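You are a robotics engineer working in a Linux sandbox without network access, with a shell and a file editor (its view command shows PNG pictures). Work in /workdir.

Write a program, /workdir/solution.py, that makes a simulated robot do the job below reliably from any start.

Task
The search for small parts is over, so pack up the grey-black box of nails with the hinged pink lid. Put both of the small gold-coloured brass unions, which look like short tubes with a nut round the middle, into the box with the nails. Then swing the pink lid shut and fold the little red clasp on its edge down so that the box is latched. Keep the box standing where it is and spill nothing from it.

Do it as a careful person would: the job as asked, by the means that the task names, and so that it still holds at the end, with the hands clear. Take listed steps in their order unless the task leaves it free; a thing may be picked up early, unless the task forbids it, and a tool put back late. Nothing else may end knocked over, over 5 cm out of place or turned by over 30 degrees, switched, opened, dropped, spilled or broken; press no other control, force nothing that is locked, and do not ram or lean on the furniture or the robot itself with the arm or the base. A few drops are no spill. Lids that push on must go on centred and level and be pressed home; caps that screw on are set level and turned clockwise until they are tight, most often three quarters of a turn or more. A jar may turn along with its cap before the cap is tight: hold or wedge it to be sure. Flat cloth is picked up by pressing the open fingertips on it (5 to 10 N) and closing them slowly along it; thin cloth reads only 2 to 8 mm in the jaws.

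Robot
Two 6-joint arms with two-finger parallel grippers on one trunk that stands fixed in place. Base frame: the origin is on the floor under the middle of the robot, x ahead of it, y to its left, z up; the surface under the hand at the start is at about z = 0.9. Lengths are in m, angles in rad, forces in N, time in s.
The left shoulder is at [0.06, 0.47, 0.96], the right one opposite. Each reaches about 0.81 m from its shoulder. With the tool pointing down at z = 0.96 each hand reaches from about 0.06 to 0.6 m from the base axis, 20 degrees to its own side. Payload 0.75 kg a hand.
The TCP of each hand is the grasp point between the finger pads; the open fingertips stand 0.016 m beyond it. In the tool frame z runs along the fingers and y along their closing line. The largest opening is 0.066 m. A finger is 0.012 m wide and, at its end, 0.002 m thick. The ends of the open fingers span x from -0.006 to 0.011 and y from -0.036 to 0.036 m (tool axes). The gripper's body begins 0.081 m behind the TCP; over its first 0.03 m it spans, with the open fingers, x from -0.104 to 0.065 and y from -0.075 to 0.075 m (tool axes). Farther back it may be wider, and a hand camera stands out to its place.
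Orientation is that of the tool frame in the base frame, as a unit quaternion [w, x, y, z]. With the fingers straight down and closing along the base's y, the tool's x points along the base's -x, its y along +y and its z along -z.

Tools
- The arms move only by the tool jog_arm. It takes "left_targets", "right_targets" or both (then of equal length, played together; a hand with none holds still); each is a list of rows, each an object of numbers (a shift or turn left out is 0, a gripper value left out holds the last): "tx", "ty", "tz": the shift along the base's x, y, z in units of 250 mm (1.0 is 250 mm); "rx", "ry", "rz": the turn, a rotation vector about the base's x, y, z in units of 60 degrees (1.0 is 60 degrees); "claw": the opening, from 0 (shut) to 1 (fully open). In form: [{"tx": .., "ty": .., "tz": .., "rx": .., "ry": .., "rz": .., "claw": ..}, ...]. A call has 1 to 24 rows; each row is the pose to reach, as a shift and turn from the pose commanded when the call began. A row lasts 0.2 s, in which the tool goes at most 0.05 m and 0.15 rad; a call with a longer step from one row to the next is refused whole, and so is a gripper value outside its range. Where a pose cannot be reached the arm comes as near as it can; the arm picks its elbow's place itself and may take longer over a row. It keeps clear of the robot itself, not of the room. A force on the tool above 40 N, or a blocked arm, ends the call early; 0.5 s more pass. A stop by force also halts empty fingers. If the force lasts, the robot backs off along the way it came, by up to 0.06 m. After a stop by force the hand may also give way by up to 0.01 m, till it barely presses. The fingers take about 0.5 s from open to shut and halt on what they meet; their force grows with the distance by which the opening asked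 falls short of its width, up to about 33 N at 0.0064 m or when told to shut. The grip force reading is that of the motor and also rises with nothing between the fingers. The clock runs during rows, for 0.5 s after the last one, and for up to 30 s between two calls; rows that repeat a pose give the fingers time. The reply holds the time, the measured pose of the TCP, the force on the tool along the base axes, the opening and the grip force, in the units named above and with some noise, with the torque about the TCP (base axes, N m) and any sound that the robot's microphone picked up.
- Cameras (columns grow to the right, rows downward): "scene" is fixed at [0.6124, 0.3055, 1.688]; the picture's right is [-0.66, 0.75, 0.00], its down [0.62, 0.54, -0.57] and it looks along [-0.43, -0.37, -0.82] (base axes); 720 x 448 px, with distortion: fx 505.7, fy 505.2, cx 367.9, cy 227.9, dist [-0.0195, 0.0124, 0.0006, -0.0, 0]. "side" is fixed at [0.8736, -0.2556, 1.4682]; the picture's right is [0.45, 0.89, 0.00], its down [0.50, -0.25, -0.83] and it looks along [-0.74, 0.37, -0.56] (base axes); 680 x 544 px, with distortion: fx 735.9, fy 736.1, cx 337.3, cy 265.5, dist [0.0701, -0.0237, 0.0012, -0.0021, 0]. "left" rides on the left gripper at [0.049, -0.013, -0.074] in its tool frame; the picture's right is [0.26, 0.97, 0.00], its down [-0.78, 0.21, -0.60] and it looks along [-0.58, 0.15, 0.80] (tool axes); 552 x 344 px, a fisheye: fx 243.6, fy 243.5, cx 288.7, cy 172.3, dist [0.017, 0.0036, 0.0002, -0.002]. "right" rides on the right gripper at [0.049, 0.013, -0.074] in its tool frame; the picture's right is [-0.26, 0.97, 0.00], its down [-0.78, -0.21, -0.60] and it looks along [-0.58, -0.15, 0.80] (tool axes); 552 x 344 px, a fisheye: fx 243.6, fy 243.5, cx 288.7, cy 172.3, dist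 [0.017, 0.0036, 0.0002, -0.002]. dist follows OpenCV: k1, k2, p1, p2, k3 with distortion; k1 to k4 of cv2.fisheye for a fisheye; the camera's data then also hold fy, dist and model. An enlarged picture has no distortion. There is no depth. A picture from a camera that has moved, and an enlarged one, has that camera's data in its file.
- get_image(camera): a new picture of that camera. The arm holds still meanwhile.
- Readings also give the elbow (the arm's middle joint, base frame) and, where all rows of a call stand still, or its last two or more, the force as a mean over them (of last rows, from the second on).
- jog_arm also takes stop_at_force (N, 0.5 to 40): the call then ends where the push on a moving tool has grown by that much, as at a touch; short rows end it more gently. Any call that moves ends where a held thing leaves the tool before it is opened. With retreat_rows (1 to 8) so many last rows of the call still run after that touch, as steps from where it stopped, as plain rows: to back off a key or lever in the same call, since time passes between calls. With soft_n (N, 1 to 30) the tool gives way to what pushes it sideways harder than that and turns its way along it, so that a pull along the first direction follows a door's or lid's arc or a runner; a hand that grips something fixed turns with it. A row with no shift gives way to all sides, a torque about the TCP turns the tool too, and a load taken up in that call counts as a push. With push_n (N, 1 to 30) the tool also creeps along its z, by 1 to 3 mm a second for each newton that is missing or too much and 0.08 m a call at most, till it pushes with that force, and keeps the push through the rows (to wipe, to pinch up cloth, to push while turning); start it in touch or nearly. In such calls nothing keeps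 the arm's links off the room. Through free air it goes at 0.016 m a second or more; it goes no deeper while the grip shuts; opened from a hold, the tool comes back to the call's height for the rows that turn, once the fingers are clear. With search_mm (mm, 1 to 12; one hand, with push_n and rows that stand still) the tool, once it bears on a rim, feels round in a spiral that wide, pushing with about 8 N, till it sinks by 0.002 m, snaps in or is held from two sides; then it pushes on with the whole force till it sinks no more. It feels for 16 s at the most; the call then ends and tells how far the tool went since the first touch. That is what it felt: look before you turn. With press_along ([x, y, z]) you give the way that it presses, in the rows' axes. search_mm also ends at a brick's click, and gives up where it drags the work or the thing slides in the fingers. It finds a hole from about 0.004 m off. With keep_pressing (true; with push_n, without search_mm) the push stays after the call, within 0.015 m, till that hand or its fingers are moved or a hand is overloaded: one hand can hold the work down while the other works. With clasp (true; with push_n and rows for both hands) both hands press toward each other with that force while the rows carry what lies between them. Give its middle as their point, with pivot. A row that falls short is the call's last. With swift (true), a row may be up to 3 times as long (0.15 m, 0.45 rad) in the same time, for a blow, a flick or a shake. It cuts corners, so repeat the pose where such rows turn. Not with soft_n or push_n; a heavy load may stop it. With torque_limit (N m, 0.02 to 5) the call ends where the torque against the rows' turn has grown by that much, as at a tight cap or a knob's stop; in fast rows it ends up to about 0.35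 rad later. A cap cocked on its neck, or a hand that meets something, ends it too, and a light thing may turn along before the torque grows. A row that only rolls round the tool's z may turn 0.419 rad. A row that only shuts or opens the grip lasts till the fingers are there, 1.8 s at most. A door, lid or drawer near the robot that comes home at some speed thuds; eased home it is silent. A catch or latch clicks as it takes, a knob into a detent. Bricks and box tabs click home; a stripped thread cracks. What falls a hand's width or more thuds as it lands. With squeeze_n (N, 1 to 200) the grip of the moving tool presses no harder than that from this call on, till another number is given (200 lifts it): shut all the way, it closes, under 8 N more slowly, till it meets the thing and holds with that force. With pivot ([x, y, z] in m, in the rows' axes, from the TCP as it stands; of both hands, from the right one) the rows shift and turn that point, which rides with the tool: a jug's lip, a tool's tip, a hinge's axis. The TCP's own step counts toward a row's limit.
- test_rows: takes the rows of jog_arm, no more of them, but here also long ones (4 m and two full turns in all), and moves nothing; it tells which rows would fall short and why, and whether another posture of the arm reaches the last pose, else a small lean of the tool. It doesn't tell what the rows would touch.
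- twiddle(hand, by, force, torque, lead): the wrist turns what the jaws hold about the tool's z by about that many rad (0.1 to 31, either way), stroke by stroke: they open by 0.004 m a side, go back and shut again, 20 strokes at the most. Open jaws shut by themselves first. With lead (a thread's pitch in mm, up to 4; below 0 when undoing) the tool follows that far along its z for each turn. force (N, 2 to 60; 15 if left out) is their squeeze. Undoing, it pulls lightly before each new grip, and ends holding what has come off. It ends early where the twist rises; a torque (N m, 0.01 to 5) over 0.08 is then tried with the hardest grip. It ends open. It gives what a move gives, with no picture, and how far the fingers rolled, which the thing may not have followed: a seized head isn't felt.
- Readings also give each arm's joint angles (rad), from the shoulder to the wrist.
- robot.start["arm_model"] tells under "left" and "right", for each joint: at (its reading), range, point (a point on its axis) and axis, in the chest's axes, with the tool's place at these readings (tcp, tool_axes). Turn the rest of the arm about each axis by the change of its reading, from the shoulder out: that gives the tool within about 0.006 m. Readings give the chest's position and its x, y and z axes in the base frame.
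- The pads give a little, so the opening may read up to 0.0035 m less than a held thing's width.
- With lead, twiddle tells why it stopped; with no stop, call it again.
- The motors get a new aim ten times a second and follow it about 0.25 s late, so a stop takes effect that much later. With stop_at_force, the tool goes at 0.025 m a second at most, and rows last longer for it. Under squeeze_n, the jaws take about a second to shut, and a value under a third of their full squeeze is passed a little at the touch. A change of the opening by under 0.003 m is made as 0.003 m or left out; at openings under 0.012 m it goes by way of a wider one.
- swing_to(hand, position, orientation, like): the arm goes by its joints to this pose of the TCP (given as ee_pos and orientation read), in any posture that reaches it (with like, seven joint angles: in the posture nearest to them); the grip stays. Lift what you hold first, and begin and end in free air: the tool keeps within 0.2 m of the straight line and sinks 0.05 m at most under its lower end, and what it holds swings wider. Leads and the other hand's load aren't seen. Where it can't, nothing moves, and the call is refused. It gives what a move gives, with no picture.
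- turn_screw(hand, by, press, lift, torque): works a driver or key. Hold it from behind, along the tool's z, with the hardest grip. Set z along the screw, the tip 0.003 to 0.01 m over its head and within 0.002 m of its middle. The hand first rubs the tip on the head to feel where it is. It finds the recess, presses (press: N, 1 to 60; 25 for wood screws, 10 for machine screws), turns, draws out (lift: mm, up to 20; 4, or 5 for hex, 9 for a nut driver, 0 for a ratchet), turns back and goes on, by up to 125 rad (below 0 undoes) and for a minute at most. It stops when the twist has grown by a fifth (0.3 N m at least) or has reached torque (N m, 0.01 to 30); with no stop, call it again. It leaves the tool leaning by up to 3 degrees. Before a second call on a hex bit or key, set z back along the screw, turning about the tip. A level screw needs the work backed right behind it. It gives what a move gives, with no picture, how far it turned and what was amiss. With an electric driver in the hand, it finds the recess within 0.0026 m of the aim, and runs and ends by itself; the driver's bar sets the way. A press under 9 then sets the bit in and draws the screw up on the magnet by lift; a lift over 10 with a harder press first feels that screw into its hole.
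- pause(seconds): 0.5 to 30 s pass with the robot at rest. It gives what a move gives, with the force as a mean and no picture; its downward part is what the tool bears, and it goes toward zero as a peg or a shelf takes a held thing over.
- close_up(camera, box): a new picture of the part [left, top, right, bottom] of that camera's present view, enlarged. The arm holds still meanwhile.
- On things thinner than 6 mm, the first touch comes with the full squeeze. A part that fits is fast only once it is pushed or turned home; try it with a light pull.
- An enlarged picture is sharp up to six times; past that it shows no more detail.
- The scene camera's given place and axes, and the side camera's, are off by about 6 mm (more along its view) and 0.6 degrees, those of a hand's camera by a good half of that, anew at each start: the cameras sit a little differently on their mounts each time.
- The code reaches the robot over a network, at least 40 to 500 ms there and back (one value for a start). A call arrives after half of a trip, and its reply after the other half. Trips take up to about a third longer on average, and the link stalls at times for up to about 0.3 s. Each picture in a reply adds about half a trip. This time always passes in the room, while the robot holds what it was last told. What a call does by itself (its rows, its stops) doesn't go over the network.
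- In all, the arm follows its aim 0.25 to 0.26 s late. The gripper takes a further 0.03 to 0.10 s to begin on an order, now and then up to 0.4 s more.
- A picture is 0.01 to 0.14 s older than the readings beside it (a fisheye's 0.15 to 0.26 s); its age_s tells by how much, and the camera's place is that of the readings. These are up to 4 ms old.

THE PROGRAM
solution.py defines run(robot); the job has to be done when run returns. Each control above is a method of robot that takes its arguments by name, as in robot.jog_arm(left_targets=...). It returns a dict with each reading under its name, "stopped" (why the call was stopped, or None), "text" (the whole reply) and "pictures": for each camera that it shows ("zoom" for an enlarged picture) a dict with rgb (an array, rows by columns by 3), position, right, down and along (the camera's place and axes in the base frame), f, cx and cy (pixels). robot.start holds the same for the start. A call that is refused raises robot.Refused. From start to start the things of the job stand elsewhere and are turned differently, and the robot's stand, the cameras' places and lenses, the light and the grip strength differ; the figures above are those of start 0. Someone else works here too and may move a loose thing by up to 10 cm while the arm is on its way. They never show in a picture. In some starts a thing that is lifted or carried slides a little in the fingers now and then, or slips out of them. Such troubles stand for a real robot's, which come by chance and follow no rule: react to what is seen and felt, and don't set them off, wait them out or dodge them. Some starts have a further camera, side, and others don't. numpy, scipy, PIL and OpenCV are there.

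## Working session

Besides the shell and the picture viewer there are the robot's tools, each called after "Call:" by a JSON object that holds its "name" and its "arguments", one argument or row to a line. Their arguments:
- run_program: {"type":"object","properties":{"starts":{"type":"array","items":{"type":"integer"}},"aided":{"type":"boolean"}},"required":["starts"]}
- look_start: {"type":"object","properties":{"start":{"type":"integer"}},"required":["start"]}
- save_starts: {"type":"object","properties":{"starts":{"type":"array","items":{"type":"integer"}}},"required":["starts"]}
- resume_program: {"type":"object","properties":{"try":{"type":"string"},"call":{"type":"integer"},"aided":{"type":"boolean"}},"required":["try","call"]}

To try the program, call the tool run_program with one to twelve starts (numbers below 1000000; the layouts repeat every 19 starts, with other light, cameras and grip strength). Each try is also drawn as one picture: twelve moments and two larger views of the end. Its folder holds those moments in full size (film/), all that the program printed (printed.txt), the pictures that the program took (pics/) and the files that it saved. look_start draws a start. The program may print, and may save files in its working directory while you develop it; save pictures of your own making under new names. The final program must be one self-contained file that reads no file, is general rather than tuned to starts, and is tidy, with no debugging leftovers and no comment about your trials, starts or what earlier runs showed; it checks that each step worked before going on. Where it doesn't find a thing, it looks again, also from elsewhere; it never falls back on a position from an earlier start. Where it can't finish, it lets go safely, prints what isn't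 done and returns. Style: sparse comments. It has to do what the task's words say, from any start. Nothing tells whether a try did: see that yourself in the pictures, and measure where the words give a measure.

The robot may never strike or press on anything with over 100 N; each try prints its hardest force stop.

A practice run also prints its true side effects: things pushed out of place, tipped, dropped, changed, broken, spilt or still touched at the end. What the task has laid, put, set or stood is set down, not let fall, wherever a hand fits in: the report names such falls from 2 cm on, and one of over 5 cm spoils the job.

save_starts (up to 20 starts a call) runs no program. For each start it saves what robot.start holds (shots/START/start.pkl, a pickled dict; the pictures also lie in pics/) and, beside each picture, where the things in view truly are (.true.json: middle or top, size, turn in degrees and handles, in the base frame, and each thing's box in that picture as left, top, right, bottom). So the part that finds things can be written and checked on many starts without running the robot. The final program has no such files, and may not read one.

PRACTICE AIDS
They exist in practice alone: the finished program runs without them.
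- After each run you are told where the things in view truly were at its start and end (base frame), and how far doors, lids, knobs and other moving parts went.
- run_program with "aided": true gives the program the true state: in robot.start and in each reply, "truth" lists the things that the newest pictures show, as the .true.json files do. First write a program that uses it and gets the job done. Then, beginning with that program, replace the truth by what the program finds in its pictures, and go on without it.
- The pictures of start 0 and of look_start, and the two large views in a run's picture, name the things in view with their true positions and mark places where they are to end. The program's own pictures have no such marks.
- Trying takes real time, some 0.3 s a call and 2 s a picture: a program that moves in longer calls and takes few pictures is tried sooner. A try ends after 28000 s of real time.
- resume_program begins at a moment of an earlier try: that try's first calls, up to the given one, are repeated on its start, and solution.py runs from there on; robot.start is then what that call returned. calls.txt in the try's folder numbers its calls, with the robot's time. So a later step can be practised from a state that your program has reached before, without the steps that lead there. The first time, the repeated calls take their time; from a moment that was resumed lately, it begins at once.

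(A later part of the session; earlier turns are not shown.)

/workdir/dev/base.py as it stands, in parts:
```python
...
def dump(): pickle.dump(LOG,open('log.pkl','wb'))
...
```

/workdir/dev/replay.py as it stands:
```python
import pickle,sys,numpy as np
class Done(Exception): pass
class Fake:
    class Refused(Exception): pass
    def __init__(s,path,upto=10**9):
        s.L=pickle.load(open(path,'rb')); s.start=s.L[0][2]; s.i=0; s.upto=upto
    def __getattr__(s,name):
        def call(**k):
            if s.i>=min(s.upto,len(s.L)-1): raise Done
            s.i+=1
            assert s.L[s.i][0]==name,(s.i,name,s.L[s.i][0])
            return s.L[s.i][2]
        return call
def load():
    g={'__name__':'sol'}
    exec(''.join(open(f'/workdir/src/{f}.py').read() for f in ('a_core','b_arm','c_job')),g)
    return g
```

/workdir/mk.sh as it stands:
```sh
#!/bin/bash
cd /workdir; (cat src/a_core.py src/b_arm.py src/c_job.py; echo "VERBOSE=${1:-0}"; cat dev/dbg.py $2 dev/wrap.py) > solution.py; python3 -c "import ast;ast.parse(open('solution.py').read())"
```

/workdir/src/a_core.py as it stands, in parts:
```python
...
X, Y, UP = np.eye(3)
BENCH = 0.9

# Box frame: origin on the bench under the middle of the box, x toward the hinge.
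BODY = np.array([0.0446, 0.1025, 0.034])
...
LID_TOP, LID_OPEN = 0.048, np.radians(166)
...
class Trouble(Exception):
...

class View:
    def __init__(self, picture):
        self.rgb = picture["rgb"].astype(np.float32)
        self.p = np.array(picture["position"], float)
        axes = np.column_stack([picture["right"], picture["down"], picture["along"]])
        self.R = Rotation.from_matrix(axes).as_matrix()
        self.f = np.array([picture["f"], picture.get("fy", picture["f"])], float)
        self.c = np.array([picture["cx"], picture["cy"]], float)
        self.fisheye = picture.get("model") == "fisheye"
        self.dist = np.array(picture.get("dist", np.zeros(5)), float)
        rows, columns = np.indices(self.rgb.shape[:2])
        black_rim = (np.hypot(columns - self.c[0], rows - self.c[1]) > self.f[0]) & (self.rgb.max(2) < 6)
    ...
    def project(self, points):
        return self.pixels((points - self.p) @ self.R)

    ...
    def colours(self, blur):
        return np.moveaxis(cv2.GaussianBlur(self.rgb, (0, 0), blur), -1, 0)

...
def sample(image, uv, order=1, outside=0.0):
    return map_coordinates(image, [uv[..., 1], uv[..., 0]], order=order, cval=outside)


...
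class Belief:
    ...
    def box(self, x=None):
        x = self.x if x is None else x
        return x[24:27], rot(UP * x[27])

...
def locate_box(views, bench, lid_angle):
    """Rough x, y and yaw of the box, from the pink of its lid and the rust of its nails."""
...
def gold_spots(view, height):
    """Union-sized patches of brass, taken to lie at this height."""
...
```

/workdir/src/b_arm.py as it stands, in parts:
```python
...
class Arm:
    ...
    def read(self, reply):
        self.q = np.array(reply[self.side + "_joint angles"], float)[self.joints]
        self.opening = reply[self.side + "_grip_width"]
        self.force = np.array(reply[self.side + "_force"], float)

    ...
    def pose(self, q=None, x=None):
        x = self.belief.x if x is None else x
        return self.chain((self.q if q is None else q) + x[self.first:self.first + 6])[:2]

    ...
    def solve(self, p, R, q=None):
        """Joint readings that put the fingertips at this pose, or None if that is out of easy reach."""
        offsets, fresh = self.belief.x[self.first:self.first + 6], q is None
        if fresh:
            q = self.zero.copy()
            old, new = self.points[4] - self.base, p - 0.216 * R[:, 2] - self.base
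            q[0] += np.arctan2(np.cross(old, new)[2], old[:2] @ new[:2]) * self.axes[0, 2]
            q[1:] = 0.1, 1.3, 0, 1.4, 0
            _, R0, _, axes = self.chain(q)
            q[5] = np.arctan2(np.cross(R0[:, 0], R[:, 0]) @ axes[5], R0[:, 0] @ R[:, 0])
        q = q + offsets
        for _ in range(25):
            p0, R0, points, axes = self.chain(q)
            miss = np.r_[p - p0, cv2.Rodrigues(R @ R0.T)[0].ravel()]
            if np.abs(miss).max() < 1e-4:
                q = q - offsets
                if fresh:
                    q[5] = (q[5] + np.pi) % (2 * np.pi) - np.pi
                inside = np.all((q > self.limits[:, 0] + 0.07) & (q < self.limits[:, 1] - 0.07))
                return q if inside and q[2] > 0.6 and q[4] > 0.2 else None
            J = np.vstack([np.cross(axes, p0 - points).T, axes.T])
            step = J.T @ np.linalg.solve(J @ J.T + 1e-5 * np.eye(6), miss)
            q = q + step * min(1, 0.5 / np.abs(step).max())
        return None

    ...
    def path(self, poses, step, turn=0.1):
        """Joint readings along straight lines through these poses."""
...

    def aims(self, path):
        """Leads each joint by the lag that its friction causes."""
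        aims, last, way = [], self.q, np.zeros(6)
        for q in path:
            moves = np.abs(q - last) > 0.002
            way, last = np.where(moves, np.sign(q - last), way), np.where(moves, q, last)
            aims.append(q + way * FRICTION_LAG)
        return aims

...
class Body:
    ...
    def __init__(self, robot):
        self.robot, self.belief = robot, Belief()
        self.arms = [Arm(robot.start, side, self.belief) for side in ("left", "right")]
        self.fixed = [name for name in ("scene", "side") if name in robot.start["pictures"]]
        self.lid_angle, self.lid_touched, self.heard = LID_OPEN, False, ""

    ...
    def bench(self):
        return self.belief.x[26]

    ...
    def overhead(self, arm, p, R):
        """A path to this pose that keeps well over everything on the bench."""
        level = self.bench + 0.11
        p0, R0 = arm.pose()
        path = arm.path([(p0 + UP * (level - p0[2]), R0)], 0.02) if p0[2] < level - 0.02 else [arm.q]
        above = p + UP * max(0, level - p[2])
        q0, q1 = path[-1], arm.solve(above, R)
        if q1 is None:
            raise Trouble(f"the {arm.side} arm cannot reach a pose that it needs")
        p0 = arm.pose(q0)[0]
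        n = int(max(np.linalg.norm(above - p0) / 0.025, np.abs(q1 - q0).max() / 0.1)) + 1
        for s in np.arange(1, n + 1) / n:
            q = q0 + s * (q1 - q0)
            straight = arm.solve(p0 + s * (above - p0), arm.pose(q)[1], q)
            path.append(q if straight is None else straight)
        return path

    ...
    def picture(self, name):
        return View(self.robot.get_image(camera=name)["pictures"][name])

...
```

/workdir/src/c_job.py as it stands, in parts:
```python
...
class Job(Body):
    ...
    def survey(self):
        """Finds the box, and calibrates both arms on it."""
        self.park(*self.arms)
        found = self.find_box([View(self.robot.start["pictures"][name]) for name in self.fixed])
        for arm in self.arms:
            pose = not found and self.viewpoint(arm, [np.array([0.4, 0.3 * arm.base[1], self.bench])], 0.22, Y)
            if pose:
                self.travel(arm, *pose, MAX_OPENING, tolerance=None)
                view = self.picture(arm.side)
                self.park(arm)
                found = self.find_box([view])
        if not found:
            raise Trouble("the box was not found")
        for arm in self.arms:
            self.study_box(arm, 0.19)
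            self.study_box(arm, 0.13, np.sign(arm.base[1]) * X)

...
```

Call:
{"name": "save_starts", "arguments": {
  "starts": [220,221,222,223,224,225,226,227,228,229,230,231,232,233,234,235,236,237,238,239]
}}

```text
shots/220: start.pkl, pics/000_scene.true.json, pics/000_right.true.json, pics/000_left.true.json, pics/000_side.true.json
shots/221: start.pkl, pics/000_scene.true.json, pics/000_right.true.json, pics/000_left.true.json, pics/000_side.true.json
shots/222: start.pkl, pics/000_scene.true.json, pics/000_right.true.json, pics/000_left.true.json, pics/000_side.true.json
shots/223: start.pkl, pics/000_scene.true.json, pics/000_right.true.json, pics/000_left.true.json, pics/000_side.true.json
shots/224: start.pkl, pics/000_scene.true.json, pics/000_right.true.json, pics/000_left.true.json, pics/000_side.true.json
shots/225: start.pkl, pics/000_scene.true.json, pics/000_right.true.json, pics/000_left.true.json, pics/000_side.true.json
shots/226: start.pkl, pics/000_scene.true.json, pics/000_right.true.json, pics/000_left.true.json, pics/000_side.true.json
shots/227: start.pkl, pics/000_scene.true.json, pics/000_right.true.json, pics/000_left.true.json, pics/000_side.true.json
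shots/228: start.pkl, pics/000_scene.true.json, pics/000_right.true.json, pics/000_left.true.json, pics/000_side.true.json
shots/229: start.pkl, pics/000_scene.true.json, pics/000_right.true.json, pics/000_left.true.json, pics/000_side.true.json
shots/230: start.pkl, pics/000_scene.true.json, pics/000_right.true.json, pics/000_left.true.json, pics/000_side.true.json
shots/231: start.pkl, pics/000_scene.true.json, pics/000_right.true.json, pics/000_left.true.json, pics/000_side.true.json
shots/232: start.pkl, pics/000_scene.true.json, pics/000_right.true.json, pics/000_left.true.json, pics/000_side.true.json
shots/233: start.pkl, pics/000_scene.true.json, pics/000_right.true.json, pics/000_left.true.json, pics/000_side.true.json
shots/234: start.pkl, pics/000_scene.true.json, pics/000_right.true.json, pics/000_left.true.json, pics/000_side.true.json
shots/235: start.pkl, pics/000_scene.true.json, pics/000_right.true.json, pics/000_left.true.json, pics/000_side.true.json
shots/236: start.pkl, pics/000_scene.true.json, pics/000_right.true.json, pics/000_left.true.json, pics/000_side.true.json
shots/237: start.pkl, pics/000_scene.true.json, pics/000_right.true.json, pics/000_left.true.json, pics/000_side.true.json
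shots/238: start.pkl, pics/000_scene.true.json, pics/000_right.true.json, pics/000_left.true.json, pics/000_side.true.json
shots/239: start.pkl, pics/000_scene.true.json, pics/000_right.true.json, pics/000_left.true.json, pics/000_side.true.json
```

Call:
{"name": "save_starts", "arguments": {
  "starts": [240,241,242,243,244,245,246,247,248,249,250,251,252,253,254,255,256,257,258,259]
}}

```text
shots/240: start.pkl, pics/000_scene.true.json, pics/000_right.true.json, pics/000_left.true.json, pics/000_side.true.json
shots/241: start.pkl, pics/000_scene.true.json, pics/000_right.true.json, pics/000_left.true.json, pics/000_side.true.json
shots/242: start.pkl, pics/000_scene.true.json, pics/000_right.true.json, pics/000_left.true.json, pics/000_side.true.json
shots/243: start.pkl, pics/000_scene.true.json, pics/000_right.true.json, pics/000_left.true.json, pics/000_side.true.json
shots/244: start.pkl, pics/000_scene.true.json, pics/000_right.true.json, pics/000_left.true.json, pics/000_side.true.json
shots/245: start.pkl, pics/000_scene.true.json, pics/000_right.true.json, pics/000_left.true.json, pics/000_side.true.json
shots/246: start.pkl, pics/000_scene.true.json, pics/000_right.true.json, pics/000_left.true.json, pics/000_side.true.json
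shots/247: start.pkl, pics/000_scene.true.json, pics/000_right.true.json, pics/000_left.true.json, pics/000_side.true.json
shots/248: start.pkl, pics/000_scene.true.json, pics/000_right.true.json, pics/000_left.true.json, pics/000_side.true.json
shots/249: start.pkl, pics/000_scene.true.json, pics/000_right.true.json, pics/000_left.true.json, pics/000_side.true.json
shots/250: start.pkl, pics/000_scene.true.json, pics/000_right.true.json, pics/000_left.true.json, pics/000_side.true.json
shots/251: start.pkl, pics/000_scene.true.json, pics/000_right.true.json, pics/000_left.true.json, pics/000_side.true.json
shots/252: start.pkl, pics/000_scene.true.json, pics/000_right.true.json, pics/000_left.true.json, pics/000_side.true.json
shots/253: start.pkl, pics/000_scene.true.json, pics/000_right.true.json, pics/000_left.true.json, pics/000_side.true.json
shots/254: start.pkl, pics/000_scene.true.json, pics/000_right.true.json, pics/000_left.true.json, pics/000_side.true.json
shots/255: start.pkl, pics/000_scene.true.json, pics/000_right.true.json, pics/000_left.true.json, pics/000_side.true.json
shots/256: start.pkl, pics/000_scene.true.json, pics/000_right.true.json, pics/000_left.true.json, pics/000_side.true.json
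shots/257: start.pkl, pics/000_scene.true.json, pics/000_right.true.json, pics/000_left.true.json, pics/000_side.true.json
shots/258: start.pkl, pics/000_scene.true.json, pics/000_right.true.json, pics/000_left.true.json, pics/000_side.true.json
shots/259: start.pkl, pics/000_scene.true.json, pics/000_right.true.json, pics/000_left.true.json, pics/000_side.true.json
```

```bash
cd /workdir && ls shots | tr '\n' ' '; ls shots/200 shots/200/pics; ls dev
```

```text
0 1 10 11 12 13 14 15 16 17 18 19 2 200 201 202 203 204 205 206 207 208 209 210 211 212 213 214 215 216 217 218 219 220 221 222 223 224 225 226 227 228 229 230 231 232 233 234 235 236 237 238 239 240 241 242 243 244 245 246 247 248 249 250 251 252 253 254 255 256 257 258 259 3 4 5 6 7 8 9 shots/200:
pics
start.pkl

shots/200/pics:
000_left.json
000_left.png
000_left.true.json
000_right.json
000_right.png
000_right.true.json
000_scene.json
000_scene.png
000_scene.true.json
000_side.json
000_side.png
000_side.true.json
avg.pkl
base.py
clasp.py
clasp2.py
dbg.py
e1.py
e2.py
e3.py
e4.py
e5.py
e6.py
e7.py
e8.py
err.pkl
fits.pkl
gmap.py
heap.py
ins.pkl
ins.py
ins2.py
ins3.py
insA.pkl
insB.pkl
insC.pkl
insD.pkl
mask.py
mkset.py
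nails.py
nails2.py
ov.py
par.pkl
prof.py
replay.py
set.pkl
show.py
slide.py
t1.py
t10.py
t11.py
t12.py
t13.py
t14.py
t15.py
t2.py
t3.py
t4.py
t5.py
t6.py
t7.py
t8.py
t9.py
tmpcore.py
u1.py
u2.py
u3.py
u4.py
u5.py
u6.py
u7.py
u7.sh
u8.py
vis.py
wrap.py
x_fast.py
x_map.py
x_st.py
x_top.py
```

```bash
cd /workdir && cat > /tmp/c.py <<'EOF'
import cv2,numpy as np,json,pickle
S=list(range(200,260))
ims=[]
for s in S:
    im=cv2.imread(f'shots/{s}/pics/000_right.png'); im=cv2.resize(im,(200,125),interpolation=cv2.INTER_AREA); cv2.putText(im,str(s),(2,14),0,0.45,(255,255,255)); ims.append(im)
cv2.imwrite('v/a.png',np.vstack([np.hstack(ims[i:i+8]) for i in range(0,56,8)]))
ims=[]
for s in S:
    im=cv2.imread(f'shots/{s}/pics/000_scene.png'); im=cv2.resize(im,(200,125),interpolation=cv2.INTER_AREA); cv2.putText(im,str(s),(2,14),0,0.45,(255,255,255)); ims.append(im)
cv2.imwrite('v/b.png',np.vstack([np.hstack(ims[i:i+8]) for i in range(0,56,8)]))
print(open('shots/200/pics/000_right.json').read())
for s in S[:40]:
    U=set()
    for c in ('scene','side','left','right'):
        T=json.load(open(f'shots/{s}/pics/000_{c}.true.json')); T=T['things'] if isinstance(T,dict) else T
        U|={(t['name'][:5],*np.round(t['centre'][:2],3).tolist()) for t in T if t['name'] in('brass union','nail box')}
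    print(s,s%19,sorted(U))
EOF
python3 /tmp/c.py
```

```text
{"position": [0.2086, -0.1199, 1.2085], "right": [0.2548, 0.967, -0.008], "down": [0.7781, -0.2001, 0.5953], "along": [0.574, -0.1579, -0.8035], "f": 243.6, "cx": 288.7, "cy": 172.3, "fy": 243.5, "dist": [0.017, 0.0036, 0.0002, -0.002], "model": "fisheye", "age_s": 0.186}
200 10 [('brass', 0.463, -0.251), ('brass', 0.556, 0.176), ('nail ', 0.408, -0.08)]
201 11 [('brass', 0.285, -0.256), ('brass', 0.414, 0.192), ('nail ', 0.359, -0.03)]
202 12 [('brass', 0.276, 0.006), ('brass', 0.407, -0.321), ('nail ', 0.359, -0.08)]
203 13 [('brass', 0.335, -0.252), ('brass', 0.43, 0.174), ('nail ', 0.359, -0.03)]
204 14 [('brass', 0.283, -0.197), ('brass', 0.444, 0.167), ('nail ', 0.359, -0.03)]
205 15 [('brass', 0.487, 0.133), ('brass', 0.506, -0.137), ('nail ', 0.359, -0.03)]
206 16 [('brass', 0.445, 0.083), ('brass', 0.453, -0.233), ('nail ', 0.409, -0.08)]
207 17 [('brass', 0.276, 0.191), ('brass', 0.381, -0.269), ('nail ', 0.359, -0.03)]
208 18 [('brass', 0.441, -0.314), ('brass', 0.543, 0.136), ('nail ', 0.409, -0.08)]
209 0 [('brass', 0.323, -0.183), ('brass', 0.422, 0.201), ('nail ', 0.359, -0.03)]
210 1 [('brass', 0.351, -0.216), ('brass', 0.385, 0.223), ('nail ', 0.359, -0.03)]
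211 2 [('brass', 0.33, 0.119), ('brass', 0.463, -0.224), ('nail ', 0.359, -0.03)]
212 3 [('brass', 0.324, -0.199), ('brass', 0.476, 0.153), ('nail ', 0.359, -0.03)]
213 4 [('brass', 0.403, -0.255), ('brass', 0.434, 0.201), ('nail ', 0.408, -0.08)]
214 5 [('brass', 0.276, 0.144), ('brass', 0.411, -0.196), ('nail ', 0.359, -0.03)]
215 6 [('brass', 0.292, 0.22), ('brass', 0.318, -0.181), ('nail ', 0.359, -0.03)]
216 7 [('brass', 0.459, 0.125), ('brass', 0.496, -0.213), ('nail ', 0.359, -0.03)]
217 8 [('brass', 0.295, 0.067), ('brass', 0.367, -0.244), ('nail ', 0.358, -0.08)]
218 9 [('brass', 0.335, 0.156), ('brass', 0.381, -0.324), ('nail ', 0.359, -0.03)]
219 10 [('brass', 0.463, -0.251), ('brass', 0.556, 0.176), ('nail ', 0.408, -0.08)]
220 11 [('brass', 0.285, -0.256), ('brass', 0.414, 0.192), ('nail ', 0.359, -0.03)]
221 12 [('brass', 0.276, 0.006), ('brass', 0.407, -0.321), ('nail ', 0.359, -0.08)]
222 13 [('brass', 0.335, -0.252), ('brass', 0.43, 0.174), ('nail ', 0.359, -0.03)]
223 14 [('brass', 0.283, -0.197), ('brass', 0.444, 0.167), ('nail ', 0.359, -0.03)]
224 15 [('brass', 0.487, 0.133), ('brass', 0.506, -0.137), ('nail ', 0.359, -0.03)]
225 16 [('brass', 0.445, 0.083), ('brass', 0.453, -0.233), ('nail ', 0.409, -0.08)]
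226 17 [('brass', 0.276, 0.191), ('brass', 0.381, -0.269), ('nail ', 0.359, -0.03)]
227 18 [('brass', 0.441, -0.314), ('brass', 0.543, 0.136), ('nail ', 0.409, -0.08)]
228 0 [('brass', 0.323, -0.183), ('brass', 0.422, 0.201), ('nail ', 0.359, -0.03)]
229 1 [('brass', 0.351, -0.216), ('brass', 0.385, 0.223), ('nail ', 0.359, -0.03)]
230 2 [('brass', 0.33, 0.119), ('brass', 0.463, -0.224), ('nail ', 0.359, -0.03)]
231 3 [('brass', 0.324, -0.199), ('brass', 0.476, 0.153), ('nail ', 0.359, -0.03)]
232 4 [('brass', 0.403, -0.255), ('brass', 0.434, 0.201), ('nail ', 0.408, -0.08)]
233 5 [('brass', 0.276, 0.144), ('brass', 0.411, -0.196), ('nail ', 0.359, -0.03)]
234 6 [('brass', 0.292, 0.22), ('brass', 0.318, -0.181), ('nail ', 0.359, -0.03)]
235 7 [('brass', 0.459, 0.125), ('brass', 0.496, -0.213), ('nail ', 0.359, -0.03)]
236 8 [('brass', 0.295, 0.067), ('brass', 0.367, -0.244), ('nail ', 0.358, -0.08)]
237 9 [('brass', 0.335, 0.156), ('brass', 0.381, -0.324), ('nail ', 0.359, -0.03)]
238 10 [('brass', 0.463, -0.251), ('brass', 0.556, 0.176), ('nail ', 0.408, -0.08)]
239 11 [('brass', 0.285, -0.256), ('brass', 0.414, 0.192), ('nail ', 0.359, -0.03)]
```

View /workdir/v/a.png

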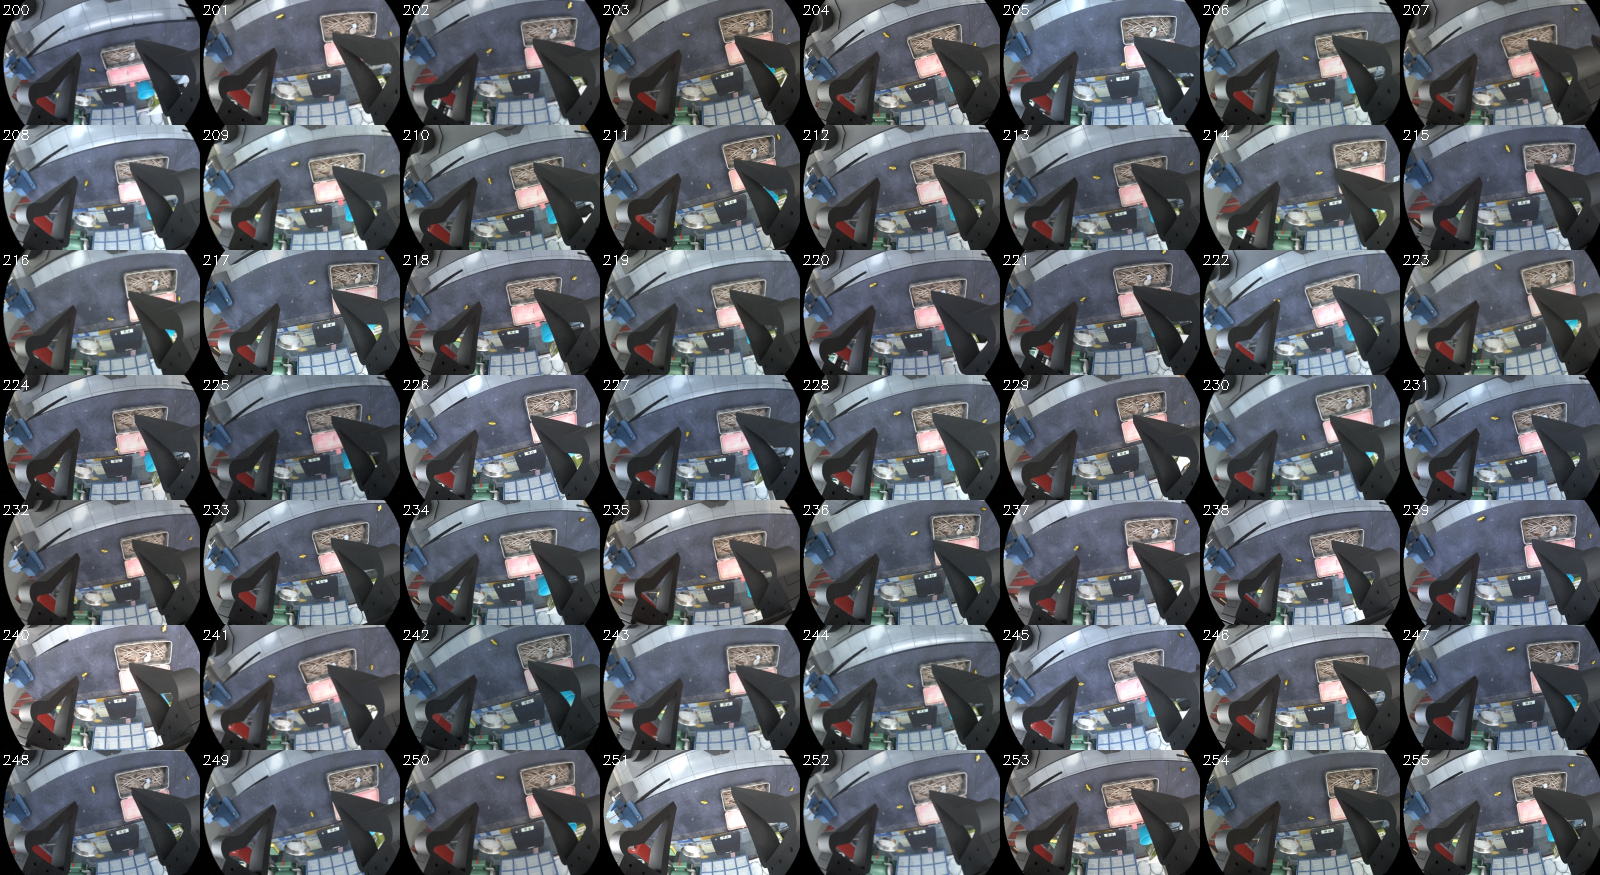

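View /workdir/v/b.png

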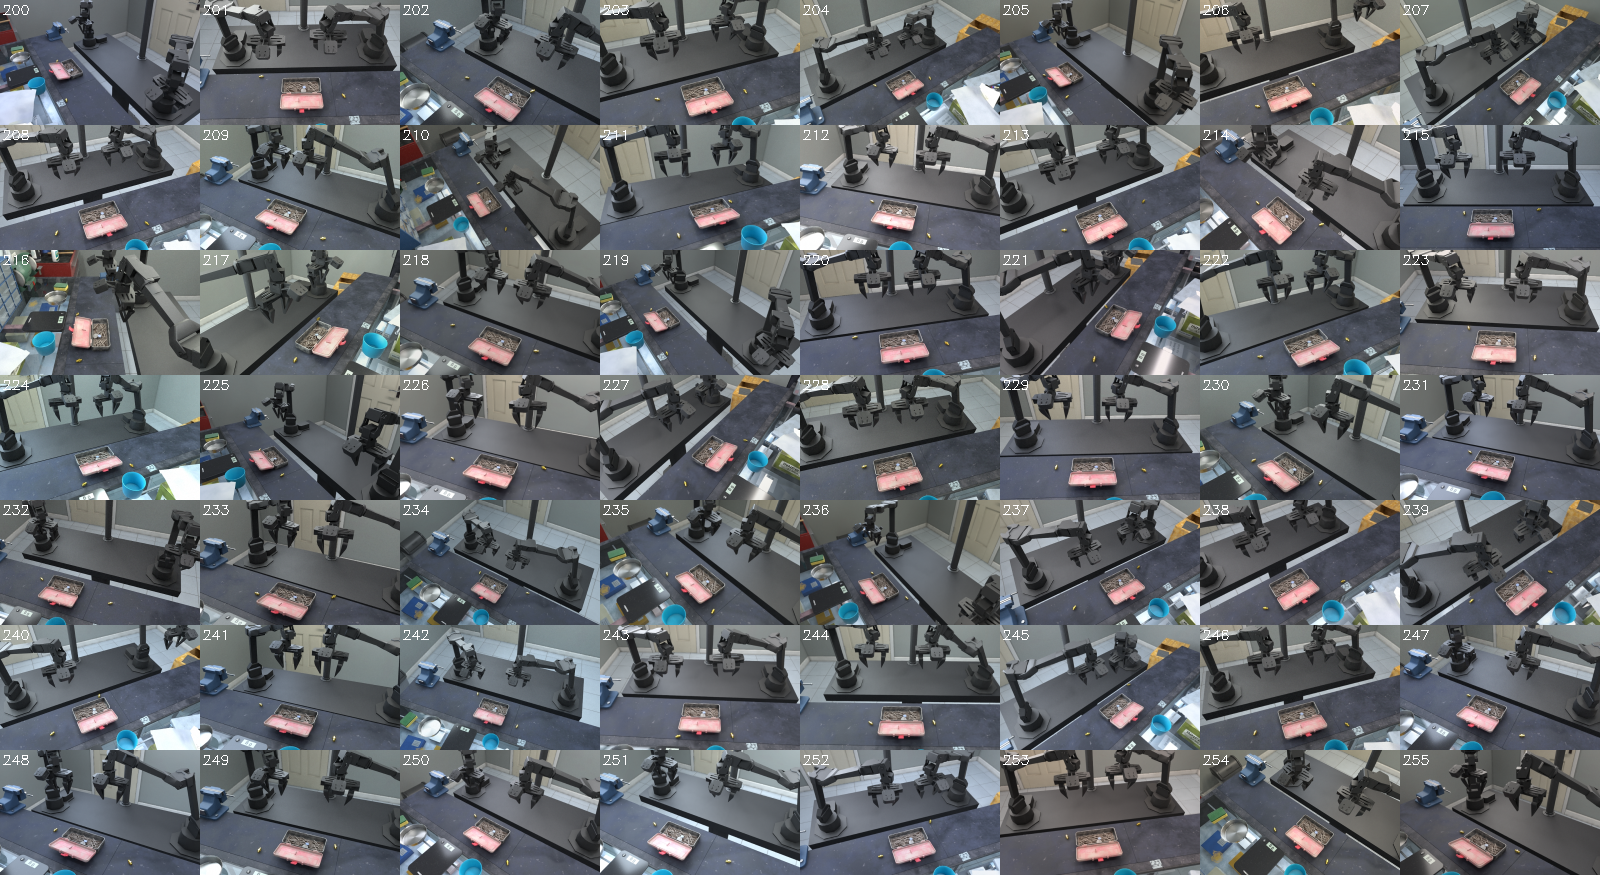

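```bash
cd /workdir && cat > /tmp/d.py <<'EOF'
import sys,glob,json; sys.path.insert(0,'dev')
from replay import *
np.set_printoptions(suppress=True,precision=3,linewidth=200)
g=load(); globals().update(g)
grid=np.stack(np.meshgrid(np.arange(0.27,0.5,0.01),np.arange(-0.4,0.4,0.01),[0.9]),-1).reshape(-1,3)
def stats(pic):
    v=View(pic); c=cv2.GaussianBlur(v.rgb,(0,0),1.5)
    uv=v.project(grid); ok=sample(v.hidden,uv,0,1)==0
    px=c[uv[ok,1].round().astype(int).clip(0,c.shape[0]-1),uv[ok,0].round().astype(int).clip(0,c.shape[1]-1)]
    al=c[(v.hidden==0)&(c.min(2)>25)&(c.max(2)<235)]
    L=lambda px:np.median(np.log((px[:,[0,2]]+1)/(px[:,[1]]+1)),0)
    return np.r_[L(px),np.median(px[:,1]),L(al),np.median(al[:,1])]
D={}
for s in list(range(20))+list(range(200,260)):
    st=pickle.load(open(f'shots/{s}/start.pkl','rb'))
    for c,p in st['pictures'].items(): D.setdefault(c,[]).append(np.r_[s,stats(p)])
for c,a in D.items():
    a=np.array(a); print(c,len(a),'mean',a[:,1:].mean(0),'sd',a[:,1:].std(0),'\n  min',a[:,1:].min(0),'max',a[:,1:].max(0),'\n  diff sd',(a[:,1:3]-a[:,4:6]).std(0))
L=pickle.load(open('runs/036_start106/log.pkl','rb'))
for i,l in enumerate(L[:100]):
    for c,p in l[2].get('pictures',{}).items():
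        if c in('right','left'): print(i,c,stats(p))
EOF
python3 /tmp/d.py
```

```text
scene 80 mean [-0.051  0.119 90.629 -0.041  0.031 96.262] sd [0.028 0.03  8.82  0.029 0.028 7.676] 
  min [-0.148  0.044 71.638 -0.136 -0.042 77.831] max [  0.023   0.183 120.203   0.033   0.093 117.533] 
  diff sd [0.004 0.011]
right 80 mean [-0.053  0.127 94.801 -0.056  0.055 94.581] sd [0.032 0.031 8.678 0.031 0.03  7.74 ] 
  min [-0.133  0.056 78.195 -0.137 -0.007 78.36 ] max [  0.066   0.191 124.477   0.057   0.117 120.104] 
  diff sd [0.005 0.016]
left 80 mean [-0.048  0.122 93.605 -0.048  0.054 92.633] sd [ 0.037  0.033 10.116  0.038  0.03   9.459] 
  min [-0.23   0.033 71.344 -0.232 -0.021 73.166] max [  0.051   0.224 116.266   0.045   0.154 113.887] 
  diff sd [0.005 0.015]
side 80 mean [-0.052  0.125 87.612 -0.041  0.039 93.391] sd [0.029 0.034 8.624 0.029 0.03  7.986] 
  min [-0.111  0.02  66.943 -0.101 -0.054 71.685] max [  0.024   0.225 116.888   0.034   0.12  112.608] 
  diff sd [0.005 0.017]
0 right [-0.323  0.294 95.136 -0.326  0.217 96.709]
0 left [-0.069  0.145 87.658 -0.068  0.064 86.127]
6 left [-0.071  0.156 89.795 -0.066  0.057 87.33 ]
9 left [ -0.028   0.057 103.241  -0.057   0.025 108.003]
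13 right [-0.336  0.31  87.596 -0.333  0.229 87.836]
16 right [ -0.316   0.227 105.434  -0.32    0.202  98.795]
22 left [-0.051  0.057 91.981 -0.073  0.096 89.989]
25 left [-0.075  0.161 81.147 -0.072  0.136 84.549]
34 left [-0.046  0.077 93.743 -0.038  0.026 91.426]
40 left [ -0.07    0.152 101.527  -0.064   0.059  95.672]
46 right [-0.32   0.213 88.085 -0.329  0.232 95.721]
49 right [ -0.312   0.205 101.605  -0.324   0.227 106.76 ]
52 right [   nan    nan    nan -0.335  0.199 97.318]
55 right [ -0.299   0.163 152.437  -0.336   0.194 109.132]
59 left [ -0.07    0.146 107.787  -0.07    0.07  100.573]
62 left [-0.069  0.154 99.249 -0.068  0.067 91.041]
66 right [ -0.324   0.299 110.1    -0.323   0.223 106.121]
69 right [ -0.32    0.295 105.368  -0.326   0.229  96.073]
72 right [ -0.323   0.295 107.203  -0.324   0.222 104.17 ]
75 right [-0.328  0.304 90.121 -0.335  0.229 87.709]
79 left [-0.07   0.139 96.042 -0.071  0.071 87.511]
82 left [-0.07   0.159 90.956 -0.07   0.072 83.189]
86 right [ -0.319   0.268 106.005  -0.328   0.227 102.965]
89 right [ -0.325   0.292 108.74   -0.323   0.219 104.107]
95 right [ -0.314   0.204  98.883  -0.325   0.227 103.878]
98 right [    nan     nan     nan  -0.332   0.196 108.256]
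numpy/_core/fromnumeric.py:3860: RuntimeWarning: Mean of empty slice.
  return _methods._mean(a, axis=axis, dtype=dtype,
numpy/_core/_methods.py:136: RuntimeWarning: invalid value encountered in divide
  ret = um.true_divide(
numpy/_core/_methods.py:144: RuntimeWarning: invalid value encountered in divide
  ret = ret.dtype.type(ret / rcount)
```

Call:
{"name": "save_starts", "arguments": {
  "starts": [260,261,262,263,264,265,266,267,268,269,270,271,272,273,274,275,276,277,278,279]
}}

```text
shots/260: start.pkl, pics/000_scene.true.json, pics/000_right.true.json, pics/000_left.true.json, pics/000_side.true.json
shots/261: start.pkl, pics/000_scene.true.json, pics/000_right.true.json, pics/000_left.true.json, pics/000_side.true.json
shots/262: start.pkl, pics/000_scene.true.json, pics/000_right.true.json, pics/000_left.true.json, pics/000_side.true.json
shots/263: start.pkl, pics/000_scene.true.json, pics/000_right.true.json, pics/000_left.true.json, pics/000_side.true.json
shots/264: start.pkl, pics/000_scene.true.json, pics/000_right.true.json, pics/000_left.true.json, pics/000_side.true.json
shots/265: start.pkl, pics/000_scene.true.json, pics/000_right.true.json, pics/000_left.true.json, pics/000_side.true.json
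shots/266: start.pkl, pics/000_scene.true.json, pics/000_right.true.json, pics/000_left.true.json, pics/000_side.true.json
shots/267: start.pkl, pics/000_scene.true.json, pics/000_right.true.json, pics/000_left.true.json, pics/000_side.true.json
shots/268: start.pkl, pics/000_scene.true.json, pics/000_right.true.json, pics/000_left.true.json, pics/000_side.true.json
shots/269: start.pkl, pics/000_scene.true.json, pics/000_right.true.json, pics/000_left.true.json, pics/000_side.true.json
shots/270: start.pkl, pics/000_scene.true.json, pics/000_right.true.json, pics/000_left.true.json, pics/000_side.true.json
shots/271: start.pkl, pics/000_scene.true.json, pics/000_right.true.json, pics/000_left.true.json, pics/000_side.true.json
shots/272: start.pkl, pics/000_scene.true.json, pics/000_right.true.json, pics/000_left.true.json, pics/000_side.true.json
shots/273: start.pkl, pics/000_scene.true.json, pics/000_right.true.json, pics/000_left.true.json, pics/000_side.true.json
shots/274: start.pkl, pics/000_scene.true.json, pics/000_right.true.json, pics/000_left.true.json, pics/000_side.true.json
shots/275: start.pkl, pics/000_scene.true.json, pics/000_right.true.json, pics/000_left.true.json, pics/000_side.true.json
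shots/276: start.pkl, pics/000_scene.true.json, pics/000_right.true.json, pics/000_left.true.json, pics/000_side.true.json
shots/277: start.pkl, pics/000_scene.true.json, pics/000_right.true.json, pics/000_left.true.json, pics/000_side.true.json
shots/278: start.pkl, pics/000_scene.true.json, pics/000_right.true.json, pics/000_left.true.json, pics/000_side.true.json
shots/279: start.pkl, pics/000_scene.true.json, pics/000_right.true.json, pics/000_left.true.json, pics/000_side.true.json
```

Call:
{"name": "save_starts", "arguments": {
  "starts": [280,281,282,283,284,285,286,287,288,289,290,291,292,293,294,295,296,297,298,299]
}}

```text
shots/280: start.pkl, pics/000_scene.true.json, pics/000_right.true.json, pics/000_left.true.json, pics/000_side.true.json
shots/281: start.pkl, pics/000_scene.true.json, pics/000_right.true.json, pics/000_left.true.json, pics/000_side.true.json
shots/282: start.pkl, pics/000_scene.true.json, pics/000_right.true.json, pics/000_left.true.json, pics/000_side.true.json
shots/283: start.pkl, pics/000_scene.true.json, pics/000_right.true.json, pics/000_left.true.json, pics/000_side.true.json
shots/284: start.pkl, pics/000_scene.true.json, pics/000_right.true.json, pics/000_left.true.json, pics/000_side.true.json
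shots/285: start.pkl, pics/000_scene.true.json, pics/000_right.true.json, pics/000_left.true.json, pics/000_side.true.json
shots/286: start.pkl, pics/000_scene.true.json, pics/000_right.true.json, pics/000_left.true.json, pics/000_side.true.json
shots/287: start.pkl, pics/000_scene.true.json, pics/000_right.true.json, pics/000_left.true.json, pics/000_side.true.json
shots/288: start.pkl, pics/000_scene.true.json, pics/000_right.true.json, pics/000_left.true.json, pics/000_side.true.json
shots/289: start.pkl, pics/000_scene.true.json, pics/000_right.true.json, pics/000_left.true.json, pics/000_side.true.json
shots/290: start.pkl, pics/000_scene.true.json, pics/000_right.true.json, pics/000_left.true.json, pics/000_side.true.json
shots/291: start.pkl, pics/000_scene.true.json, pics/000_right.true.json, pics/000_left.true.json, pics/000_side.true.json
shots/292: start.pkl, pics/000_scene.true.json, pics/000_right.true.json, pics/000_left.true.json, pics/000_side.true.json
shots/293: start.pkl, pics/000_scene.true.json, pics/000_right.true.json, pics/000_left.true.json, pics/000_side.true.json
shots/294: start.pkl, pics/000_scene.true.json, pics/000_right.true.json, pics/000_left.true.json, pics/000_side.true.json
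shots/295: start.pkl, pics/000_scene.true.json, pics/000_right.true.json, pics/000_left.true.json, pics/000_side.true.json
shots/296: start.pkl, pics/000_scene.true.json, pics/000_right.true.json, pics/000_left.true.json, pics/000_side.true.json
shots/297: start.pkl, pics/000_scene.true.json, pics/000_right.true.json, pics/000_left.true.json, pics/000_side.true.json
shots/298: start.pkl, pics/000_scene.true.json, pics/000_right.true.json, pics/000_left.true.json, pics/000_side.true.json
shots/299: start.pkl, pics/000_scene.true.json, pics/000_right.true.json, pics/000_left.true.json, pics/000_side.true.json
```

Call:
{"name": "save_starts", "arguments": {
  "starts": [300,301,302,303,304,305,306,307,308,309,310,311,312,313,314,315,316,317,318,319]
}}

```text
shots/300: start.pkl, pics/000_scene.true.json, pics/000_right.true.json, pics/000_left.true.json, pics/000_side.true.json
shots/301: start.pkl, pics/000_scene.true.json, pics/000_right.true.json, pics/000_left.true.json, pics/000_side.true.json
shots/302: start.pkl, pics/000_scene.true.json, pics/000_right.true.json, pics/000_left.true.json, pics/000_side.true.json
shots/303: start.pkl, pics/000_scene.true.json, pics/000_right.true.json, pics/000_left.true.json, pics/000_side.true.json
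shots/304: start.pkl, pics/000_scene.true.json, pics/000_right.true.json, pics/000_left.true.json, pics/000_side.true.json
shots/305: start.pkl, pics/000_scene.true.json, pics/000_right.true.json, pics/000_left.true.json, pics/000_side.true.json
shots/306: start.pkl, pics/000_scene.true.json, pics/000_right.true.json, pics/000_left.true.json, pics/000_side.true.json
shots/307: start.pkl, pics/000_scene.true.json, pics/000_right.true.json, pics/000_left.true.json, pics/000_side.true.json
shots/308: start.pkl, pics/000_scene.true.json, pics/000_right.true.json, pics/000_left.true.json, pics/000_side.true.json
shots/309: start.pkl, pics/000_scene.true.json, pics/000_right.true.json, pics/000_left.true.json, pics/000_side.true.json
shots/310: start.pkl, pics/000_scene.true.json, pics/000_right.true.json, pics/000_left.true.json, pics/000_side.true.json
shots/311: start.pkl, pics/000_scene.true.json, pics/000_right.true.json, pics/000_left.true.json, pics/000_side.true.json
shots/312: start.pkl, pics/000_scene.true.json, pics/000_right.true.json, pics/000_left.true.json, pics/000_side.true.json
shots/313: start.pkl, pics/000_scene.true.json, pics/000_right.true.json, pics/000_left.true.json, pics/000_side.true.json
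shots/314: start.pkl, pics/000_scene.true.json, pics/000_right.true.json, pics/000_left.true.json, pics/000_side.true.json
shots/315: start.pkl, pics/000_scene.true.json, pics/000_right.true.json, pics/000_left.true.json, pics/000_side.true.json
shots/316: start.pkl, pics/000_scene.true.json, pics/000_right.true.json, pics/000_left.true.json, pics/000_side.true.json
shots/317: start.pkl, pics/000_scene.true.json, pics/000_right.true.json, pics/000_left.true.json, pics/000_side.true.json
shots/318: start.pkl, pics/000_scene.true.json, pics/000_right.true.json, pics/000_left.true.json, pics/000_side.true.json
shots/319: start.pkl, pics/000_scene.true.json, pics/000_right.true.json, pics/000_left.true.json, pics/000_side.true.json
```

Call:
{"name": "save_starts", "arguments": {
  "starts": [320,321,322,323,324,325,326,327,328,329,330,331,332,333,334,335,336,337,338,106]
}}

```text
shots/320: start.pkl, pics/000_scene.true.json, pics/000_right.true.json, pics/000_left.true.json, pics/000_side.true.json
shots/321: start.pkl, pics/000_scene.true.json, pics/000_right.true.json, pics/000_left.true.json, pics/000_side.true.json
shots/322: start.pkl, pics/000_scene.true.json, pics/000_right.true.json, pics/000_left.true.json, pics/000_side.true.json
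shots/323: start.pkl, pics/000_scene.true.json, pics/000_right.true.json, pics/000_left.true.json, pics/000_side.true.json
shots/324: start.pkl, pics/000_scene.true.json, pics/000_right.true.json, pics/000_left.true.json, pics/000_side.true.json
shots/325: start.pkl, pics/000_scene.true.json, pics/000_right.true.json, pics/000_left.true.json, pics/000_side.true.json
shots/326: start.pkl, pics/000_scene.true.json, pics/000_right.true.json, pics/000_left.true.json, pics/000_side.true.json
shots/327: start.pkl, pics/000_scene.true.json, pics/000_right.true.json, pics/000_left.true.json, pics/000_side.true.json
shots/328: start.pkl, pics/000_scene.true.json, pics/000_right.true.json, pics/000_left.true.json, pics/000_side.true.json
shots/329: start.pkl, pics/000_scene.true.json, pics/000_right.true.json, pics/000_left.true.json, pics/000_side.true.json
shots/330: start.pkl, pics/000_scene.true.json, pics/000_right.true.json, pics/000_left.true.json, pics/000_side.true.json
shots/331: start.pkl, pics/000_scene.true.json, pics/000_right.true.json, pics/000_left.true.json, pics/000_side.true.json
shots/332: start.pkl, pics/000_scene.true.json, pics/000_right.true.json, pics/000_left.true.json, pics/000_side.true.json
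shots/333: start.pkl, pics/000_scene.true.json, pics/000_right.true.json, pics/000_left.true.json, pics/000_side.true.json
shots/334: start.pkl, pics/000_scene.true.json, pics/000_right.true.json, pics/000_left.true.json, pics/000_side.true.json
shots/335: start.pkl, pics/000_scene.true.json, pics/000_right.true.json, pics/000_left.true.json, pics/000_side.true.json
shots/336: start.pkl, pics/000_scene.true.json, pics/000_right.true.json, pics/000_left.true.json, pics/000_side.true.json
shots/337: start.pkl, pics/000_scene.true.json, pics/000_right.true.json, pics/000_left.true.json, pics/000_side.true.json
shots/338: start.pkl, pics/000_scene.true.json, pics/000_right.true.json, pics/000_left.true.json, pics/000_side.true.json
shots/106: start.pkl, pics/000_scene.true.json, pics/000_right.true.json, pics/000_left.true.json, pics/000_side.true.json
```

```bash
cd /workdir && cat > /tmp/e.py <<'EOF'
import sys,glob,json,os; sys.path.insert(0,'dev')
from replay import *
np.set_printoptions(suppress=True,precision=2,linewidth=200)
g=load(); globals().update(g)
def stats(pic):
    v=View(pic); c=cv2.GaussianBlur(v.rgb,(0,0),1.5); ok=(v.hidden==0)
    al=c[ok&(c.min(2)>25)&(c.max(2)<235)]
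    L=np.median(np.log((al[:,[0,2]]+1)/(al[:,[1]]+1)),0)
    gr=v.rgb.mean(2); noise=np.median(np.abs(gr-cv2.GaussianBlur(gr,(0,0),1.2))[ok])
    e=lambda s:np.percentile(np.hypot(*np.gradient(cv2.GaussianBlur(gr,(0,0),s)))[ok],99)
    return np.r_[L,np.median(c[ok][:,1]),noise,e(0.7)/e(2.5),np.mean(v.rgb.max(2)[ok]>250)*100]
D={}
for s in sorted(map(int,os.listdir('shots'))):
    st=pickle.load(open(f'shots/{s}/start.pkl','rb'))
    if 'side' not in st['pictures']: print('no side',s)
    for c,p in st['pictures'].items(): D.setdefault(c,[]).append(np.r_[s,stats(p)])
for c,a in D.items():
    a=np.array(a); m=np.median(a[:,1:],0); sd=1.48*np.median(np.abs(a[:,1:]-m),0); print(c,len(a),'med',m,'sd',sd)
    for r in a:
        if np.abs((r[1:]-m)/sd)[:5].max()>3.5: print('    ',r)
EOF
python3 /tmp/e.py
```

```text
scene 160 med [-0.04  0.03 95.82  1.    2.46  0.74] sd [0.02 0.03 7.78 0.36 0.19 1.06]
     [224.    -0.14   0.05 117.34   1.52   2.67   5.85]
     [288.     0.05  -0.01 105.21   1.58   2.66   2.17]
     [330.     0.04  -0.05  95.78   1.14   2.74   1.7 ]
right 160 med [-0.06  0.06 94.69  1.09  2.35  1.18] sd [0.03 0.03 6.94 0.38 0.24 1.63]
     [18.    0.06  0.01 91.53  1.08  2.34  2.61]
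     [106.    -0.33   0.22  98.41   1.8    2.15   4.74]
     [240.    -0.01   0.02 123.08   1.95   2.37   5.95]
left 160 med [-0.05  0.06 93.56  1.05  2.3   2.37] sd [ 0.03  0.03 10.62  0.32  0.18  3.1 ]
     [242.    -0.23   0.15 115.97   1.23   2.26   9.33]
     [281.     0.14  -0.06  81.25   1.14   2.26   2.88]
     [303.     0.06  -0.01  71.57   1.15   2.55   0.02]
     [308.     0.15  -0.05  76.4    0.9    2.41   2.67]
     [324.     0.07  -0.04  82.07   1.31   2.23   2.41]
side 160 med [-0.04  0.04 94.35  0.97  2.43  1.11] sd [0.03 0.03 7.63 0.36 0.2  1.47]
     [271.    -0.04   0.04 126.72   1.72   2.35   1.91]
```

```bash
cd /workdir && python3 - <<'EOF'
def sub(f,a,b):
    s=open(f).read(); assert s.count(a)==1,(f,a); open(f,'w').write(s.replace(a,b))
A,B,C='src/a_core.py','src/b_arm.py','src/c_job.py'
sub(A,'''class View:
    def __init__(self, picture):
        self.rgb = picture["rgb"].astype(np.float32)
''','''def white_balance(picture):
    """Gains that take out a camera's colour cast and exposure, from a picture of much of the room."""
    rgb = picture["rgb"].reshape(-1, 3).astype(float)
    tones = rgb[(rgb.min(1) > 25) & (rgb.max(1) < 235)]
    return np.float32(ROOM_GREY / np.median(tones / tones[:, 1:2], 0) / np.median(tones[:, 1]))


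class View:
    def __init__(self, picture, gains=1):
        self.rgb = picture["rgb"].astype(np.float32)
        self.balanced = np.where(self.rgb > 250, 255, np.minimum(self.rgb * gains, 255))
''')
sub(A,'cv2.GaussianBlur(self.rgb, (0, 0), blur), -1, 0)','cv2.GaussianBlur(self.balanced, (0, 0), blur), -1, 0)')
sub(A,'BENCH = 0.9\n','BENCH = 0.9\nROOM_GREY = np.array([90, 95, 100])\n')
sub(B,'''        self.fixed = [name''','''        self.gains = {name: white_balance(picture) for name, picture in robot.start["pictures"].items()}
        self.fixed = [name''')
sub(B,'return View(self.robot.get_image(camera=name)["pictures"][name])','return View(self.robot.get_image(camera=name)["pictures"][name], self.gains[name])')
sub(C,'[View(self.robot.start["pictures"][name]) for name in self.fixed]','[View(self.robot.start["pictures"][name], self.gains[name]) for name in self.fixed]')
sub(B,'q[2] > 0.6 and q[4] > 0.2','q[2] > 0.4 and q[4] > 0.2')
sub(B,'''    def aims(self, path):''','''    def raised(self, q, height):
        """Joint readings that lift the hand from q to this height by the shoulder alone, which is always in reach."""
        path = [q]
        while self.pose(path[-1])[0][2] < height and len(path) < 20:
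            path.append(path[-1] - [0, 0.03, 0, 0, 0, 0])
        return path[1:] or path

    def aims(self, path):''')
sub(B,'''        """A path to this pose that keeps well over everything on the bench."""
        level = self.bench + 0.11
        p0, R0 = arm.pose()
        path = arm.path([(p0 + UP * (level - p0[2]), R0)], 0.02) if p0[2] < level - 0.02 else [arm.q]
        above = p + UP * max(0, level - p[2])
        q0, q1 = path[-1], arm.solve(above, R)
        if q1 is None:
            raise Trouble(f"the {arm.side} arm cannot reach a pose that it needs")
        p0 = arm.pose(q0)[0]
''','''        """A path that keeps well over everything on the bench, and ends at or over this pose."""
        level, goal = self.bench + 0.1, arm.solve(p, R)
        if goal is None:
            raise Trouble(f"the {arm.side} arm cannot reach a pose that it needs")
        path = arm.raised(arm.q, level)
        q0, q1 = path[-1], arm.raised(goal, level)[-1]
        p0, above = arm.pose(q0)[0], arm.pose(q1)[0]
''')
EOF
cat > dev/det.py <<'EOF'
# detection on all saved start pictures
import sys,json,os; sys.path.insert(0,'dev')
from replay import *
from multiprocessing import Pool
np.set_printoptions(suppress=True,precision=2,linewidth=200)
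g=load(); globals().update(g)
def one(s):
    st=pickle.load(open(f'shots/{s}/start.pkl','rb')); out=[]; V={}
    for c,p in st['pictures'].items():
        v=V[c]=View(p,white_balance(p) if len(sys.argv)<2 else 1)
        T=json.load(open(f'shots/{s}/pics/000_{c}.true.json')); T=T['things'] if isinstance(T,dict) else T
        for t in T:
            if t['name']=='nail box': box=t
        S=gold_spots(v,0.906); U=[np.array(t['centre']) for t in T if t['name']=='brass union']
        for u in U:
            if np.linalg.norm(u-v.p)>0.4 and c in('left','right'): continue
            d=[x.doubt for x in S if np.linalg.norm(x.middle-u)<0.04]
            out.append((s,c,'T',min(d,default=9),np.linalg.norm(u-v.p)))
        for x in S:
            if all(np.linalg.norm(x.middle-u)>0.04 for u in U) and np.linalg.norm(x.middle[:2]-[0.37,-0.05])<0.5: out.append((s,c,'F',x.doubt,x.middle))
    b=[]
    for cams in (('scene','side'),('scene',)):
        f=locate_box([V[c] for c in cams],0.9,LID_OPEN)
        b.append([9,9] if f is None else [np.linalg.norm(np.array(f[:2])-box['centre'][:2]),abs(f[2])])
    return out,(s,*np.ravel(b))
with Pool(4) as P: R=P.map(one,sorted(map(int,os.listdir('shots'))))
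O=[x for r in R for x in r[0]]; B=np.array([r[1] for r in R])
for c in ('scene','side','left','right'):
    d=np.array([x[3] for x in O if x[1]==c and x[2]=='T']); f=np.array([x[3] for x in O if x[1]==c and x[2]=='F'])
    print(c,len(d),'true doubt pct',np.percentile(d,[50,75,90,95]),'>3:',(d>3).sum(),'>1.5',(d>1.5).sum(),'| false <1.5:',(f<1.5).sum(),'<3:',(f<3).sum())
print('box',np.percentile(B[:,1:]*1e3,[50,90,100],axis=0)); print(B[(B[:,[1,3]].max(1)>0.03)|(B[:,[2,4]].max(1)>0.15)])
pickle.dump(O,open('/tmp/det.pkl','wb'))
EOF
nproc; python3 dev/det.py raw; python3 dev/det.py
```

```text
2Traceback (most recent call last):
  File "/workdir/dev/det.py", line 26, in <module>
    with Pool(4) as P: R=P.map(one,sorted(map(int,os.listdir('shots'))))
                         ~~~~~^^^^^^^^^^^^^^^^^^^^^^^^^^^^^^^^^^^^^^^^^^
    return self._map_async(func, iterable, mapstar, chunksize).get()
           ~~~~~~~~~~~~~~~~~~~~~~~~~~~~~~~~~~~~~~~~~~~~~~~~~~~~~~~^^
    raise self._value
    put(task)
    ~~~^^^^^^
    self._send_bytes(_ForkingPickler.dumps(obj))
                     ~~~~~~~~~~~~~~~~~~~~~^^^^^
    cls(buf, protocol).dump(obj)
    ~~~~~~~~~~~~~~~~~~~~~~~^^^^^
_pickle.PicklingError: Can't pickle <function one at 0x7f1119b698a0>: import of module 'sol' failed
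Traceback (most recent call last):
  File "/workdir/dev/det.py", line 26, in <module>
    with Pool(4) as P: R=P.map(one,sorted(map(int,os.listdir('shots'))))
                         ~~~~~^^^^^^^^^^^^^^^^^^^^^^^^^^^^^^^^^^^^^^^^^^
_pickle.PicklingError: Can't pickle <function one at 0x7f61c2e718a0>: import of module 'sol' failed
```

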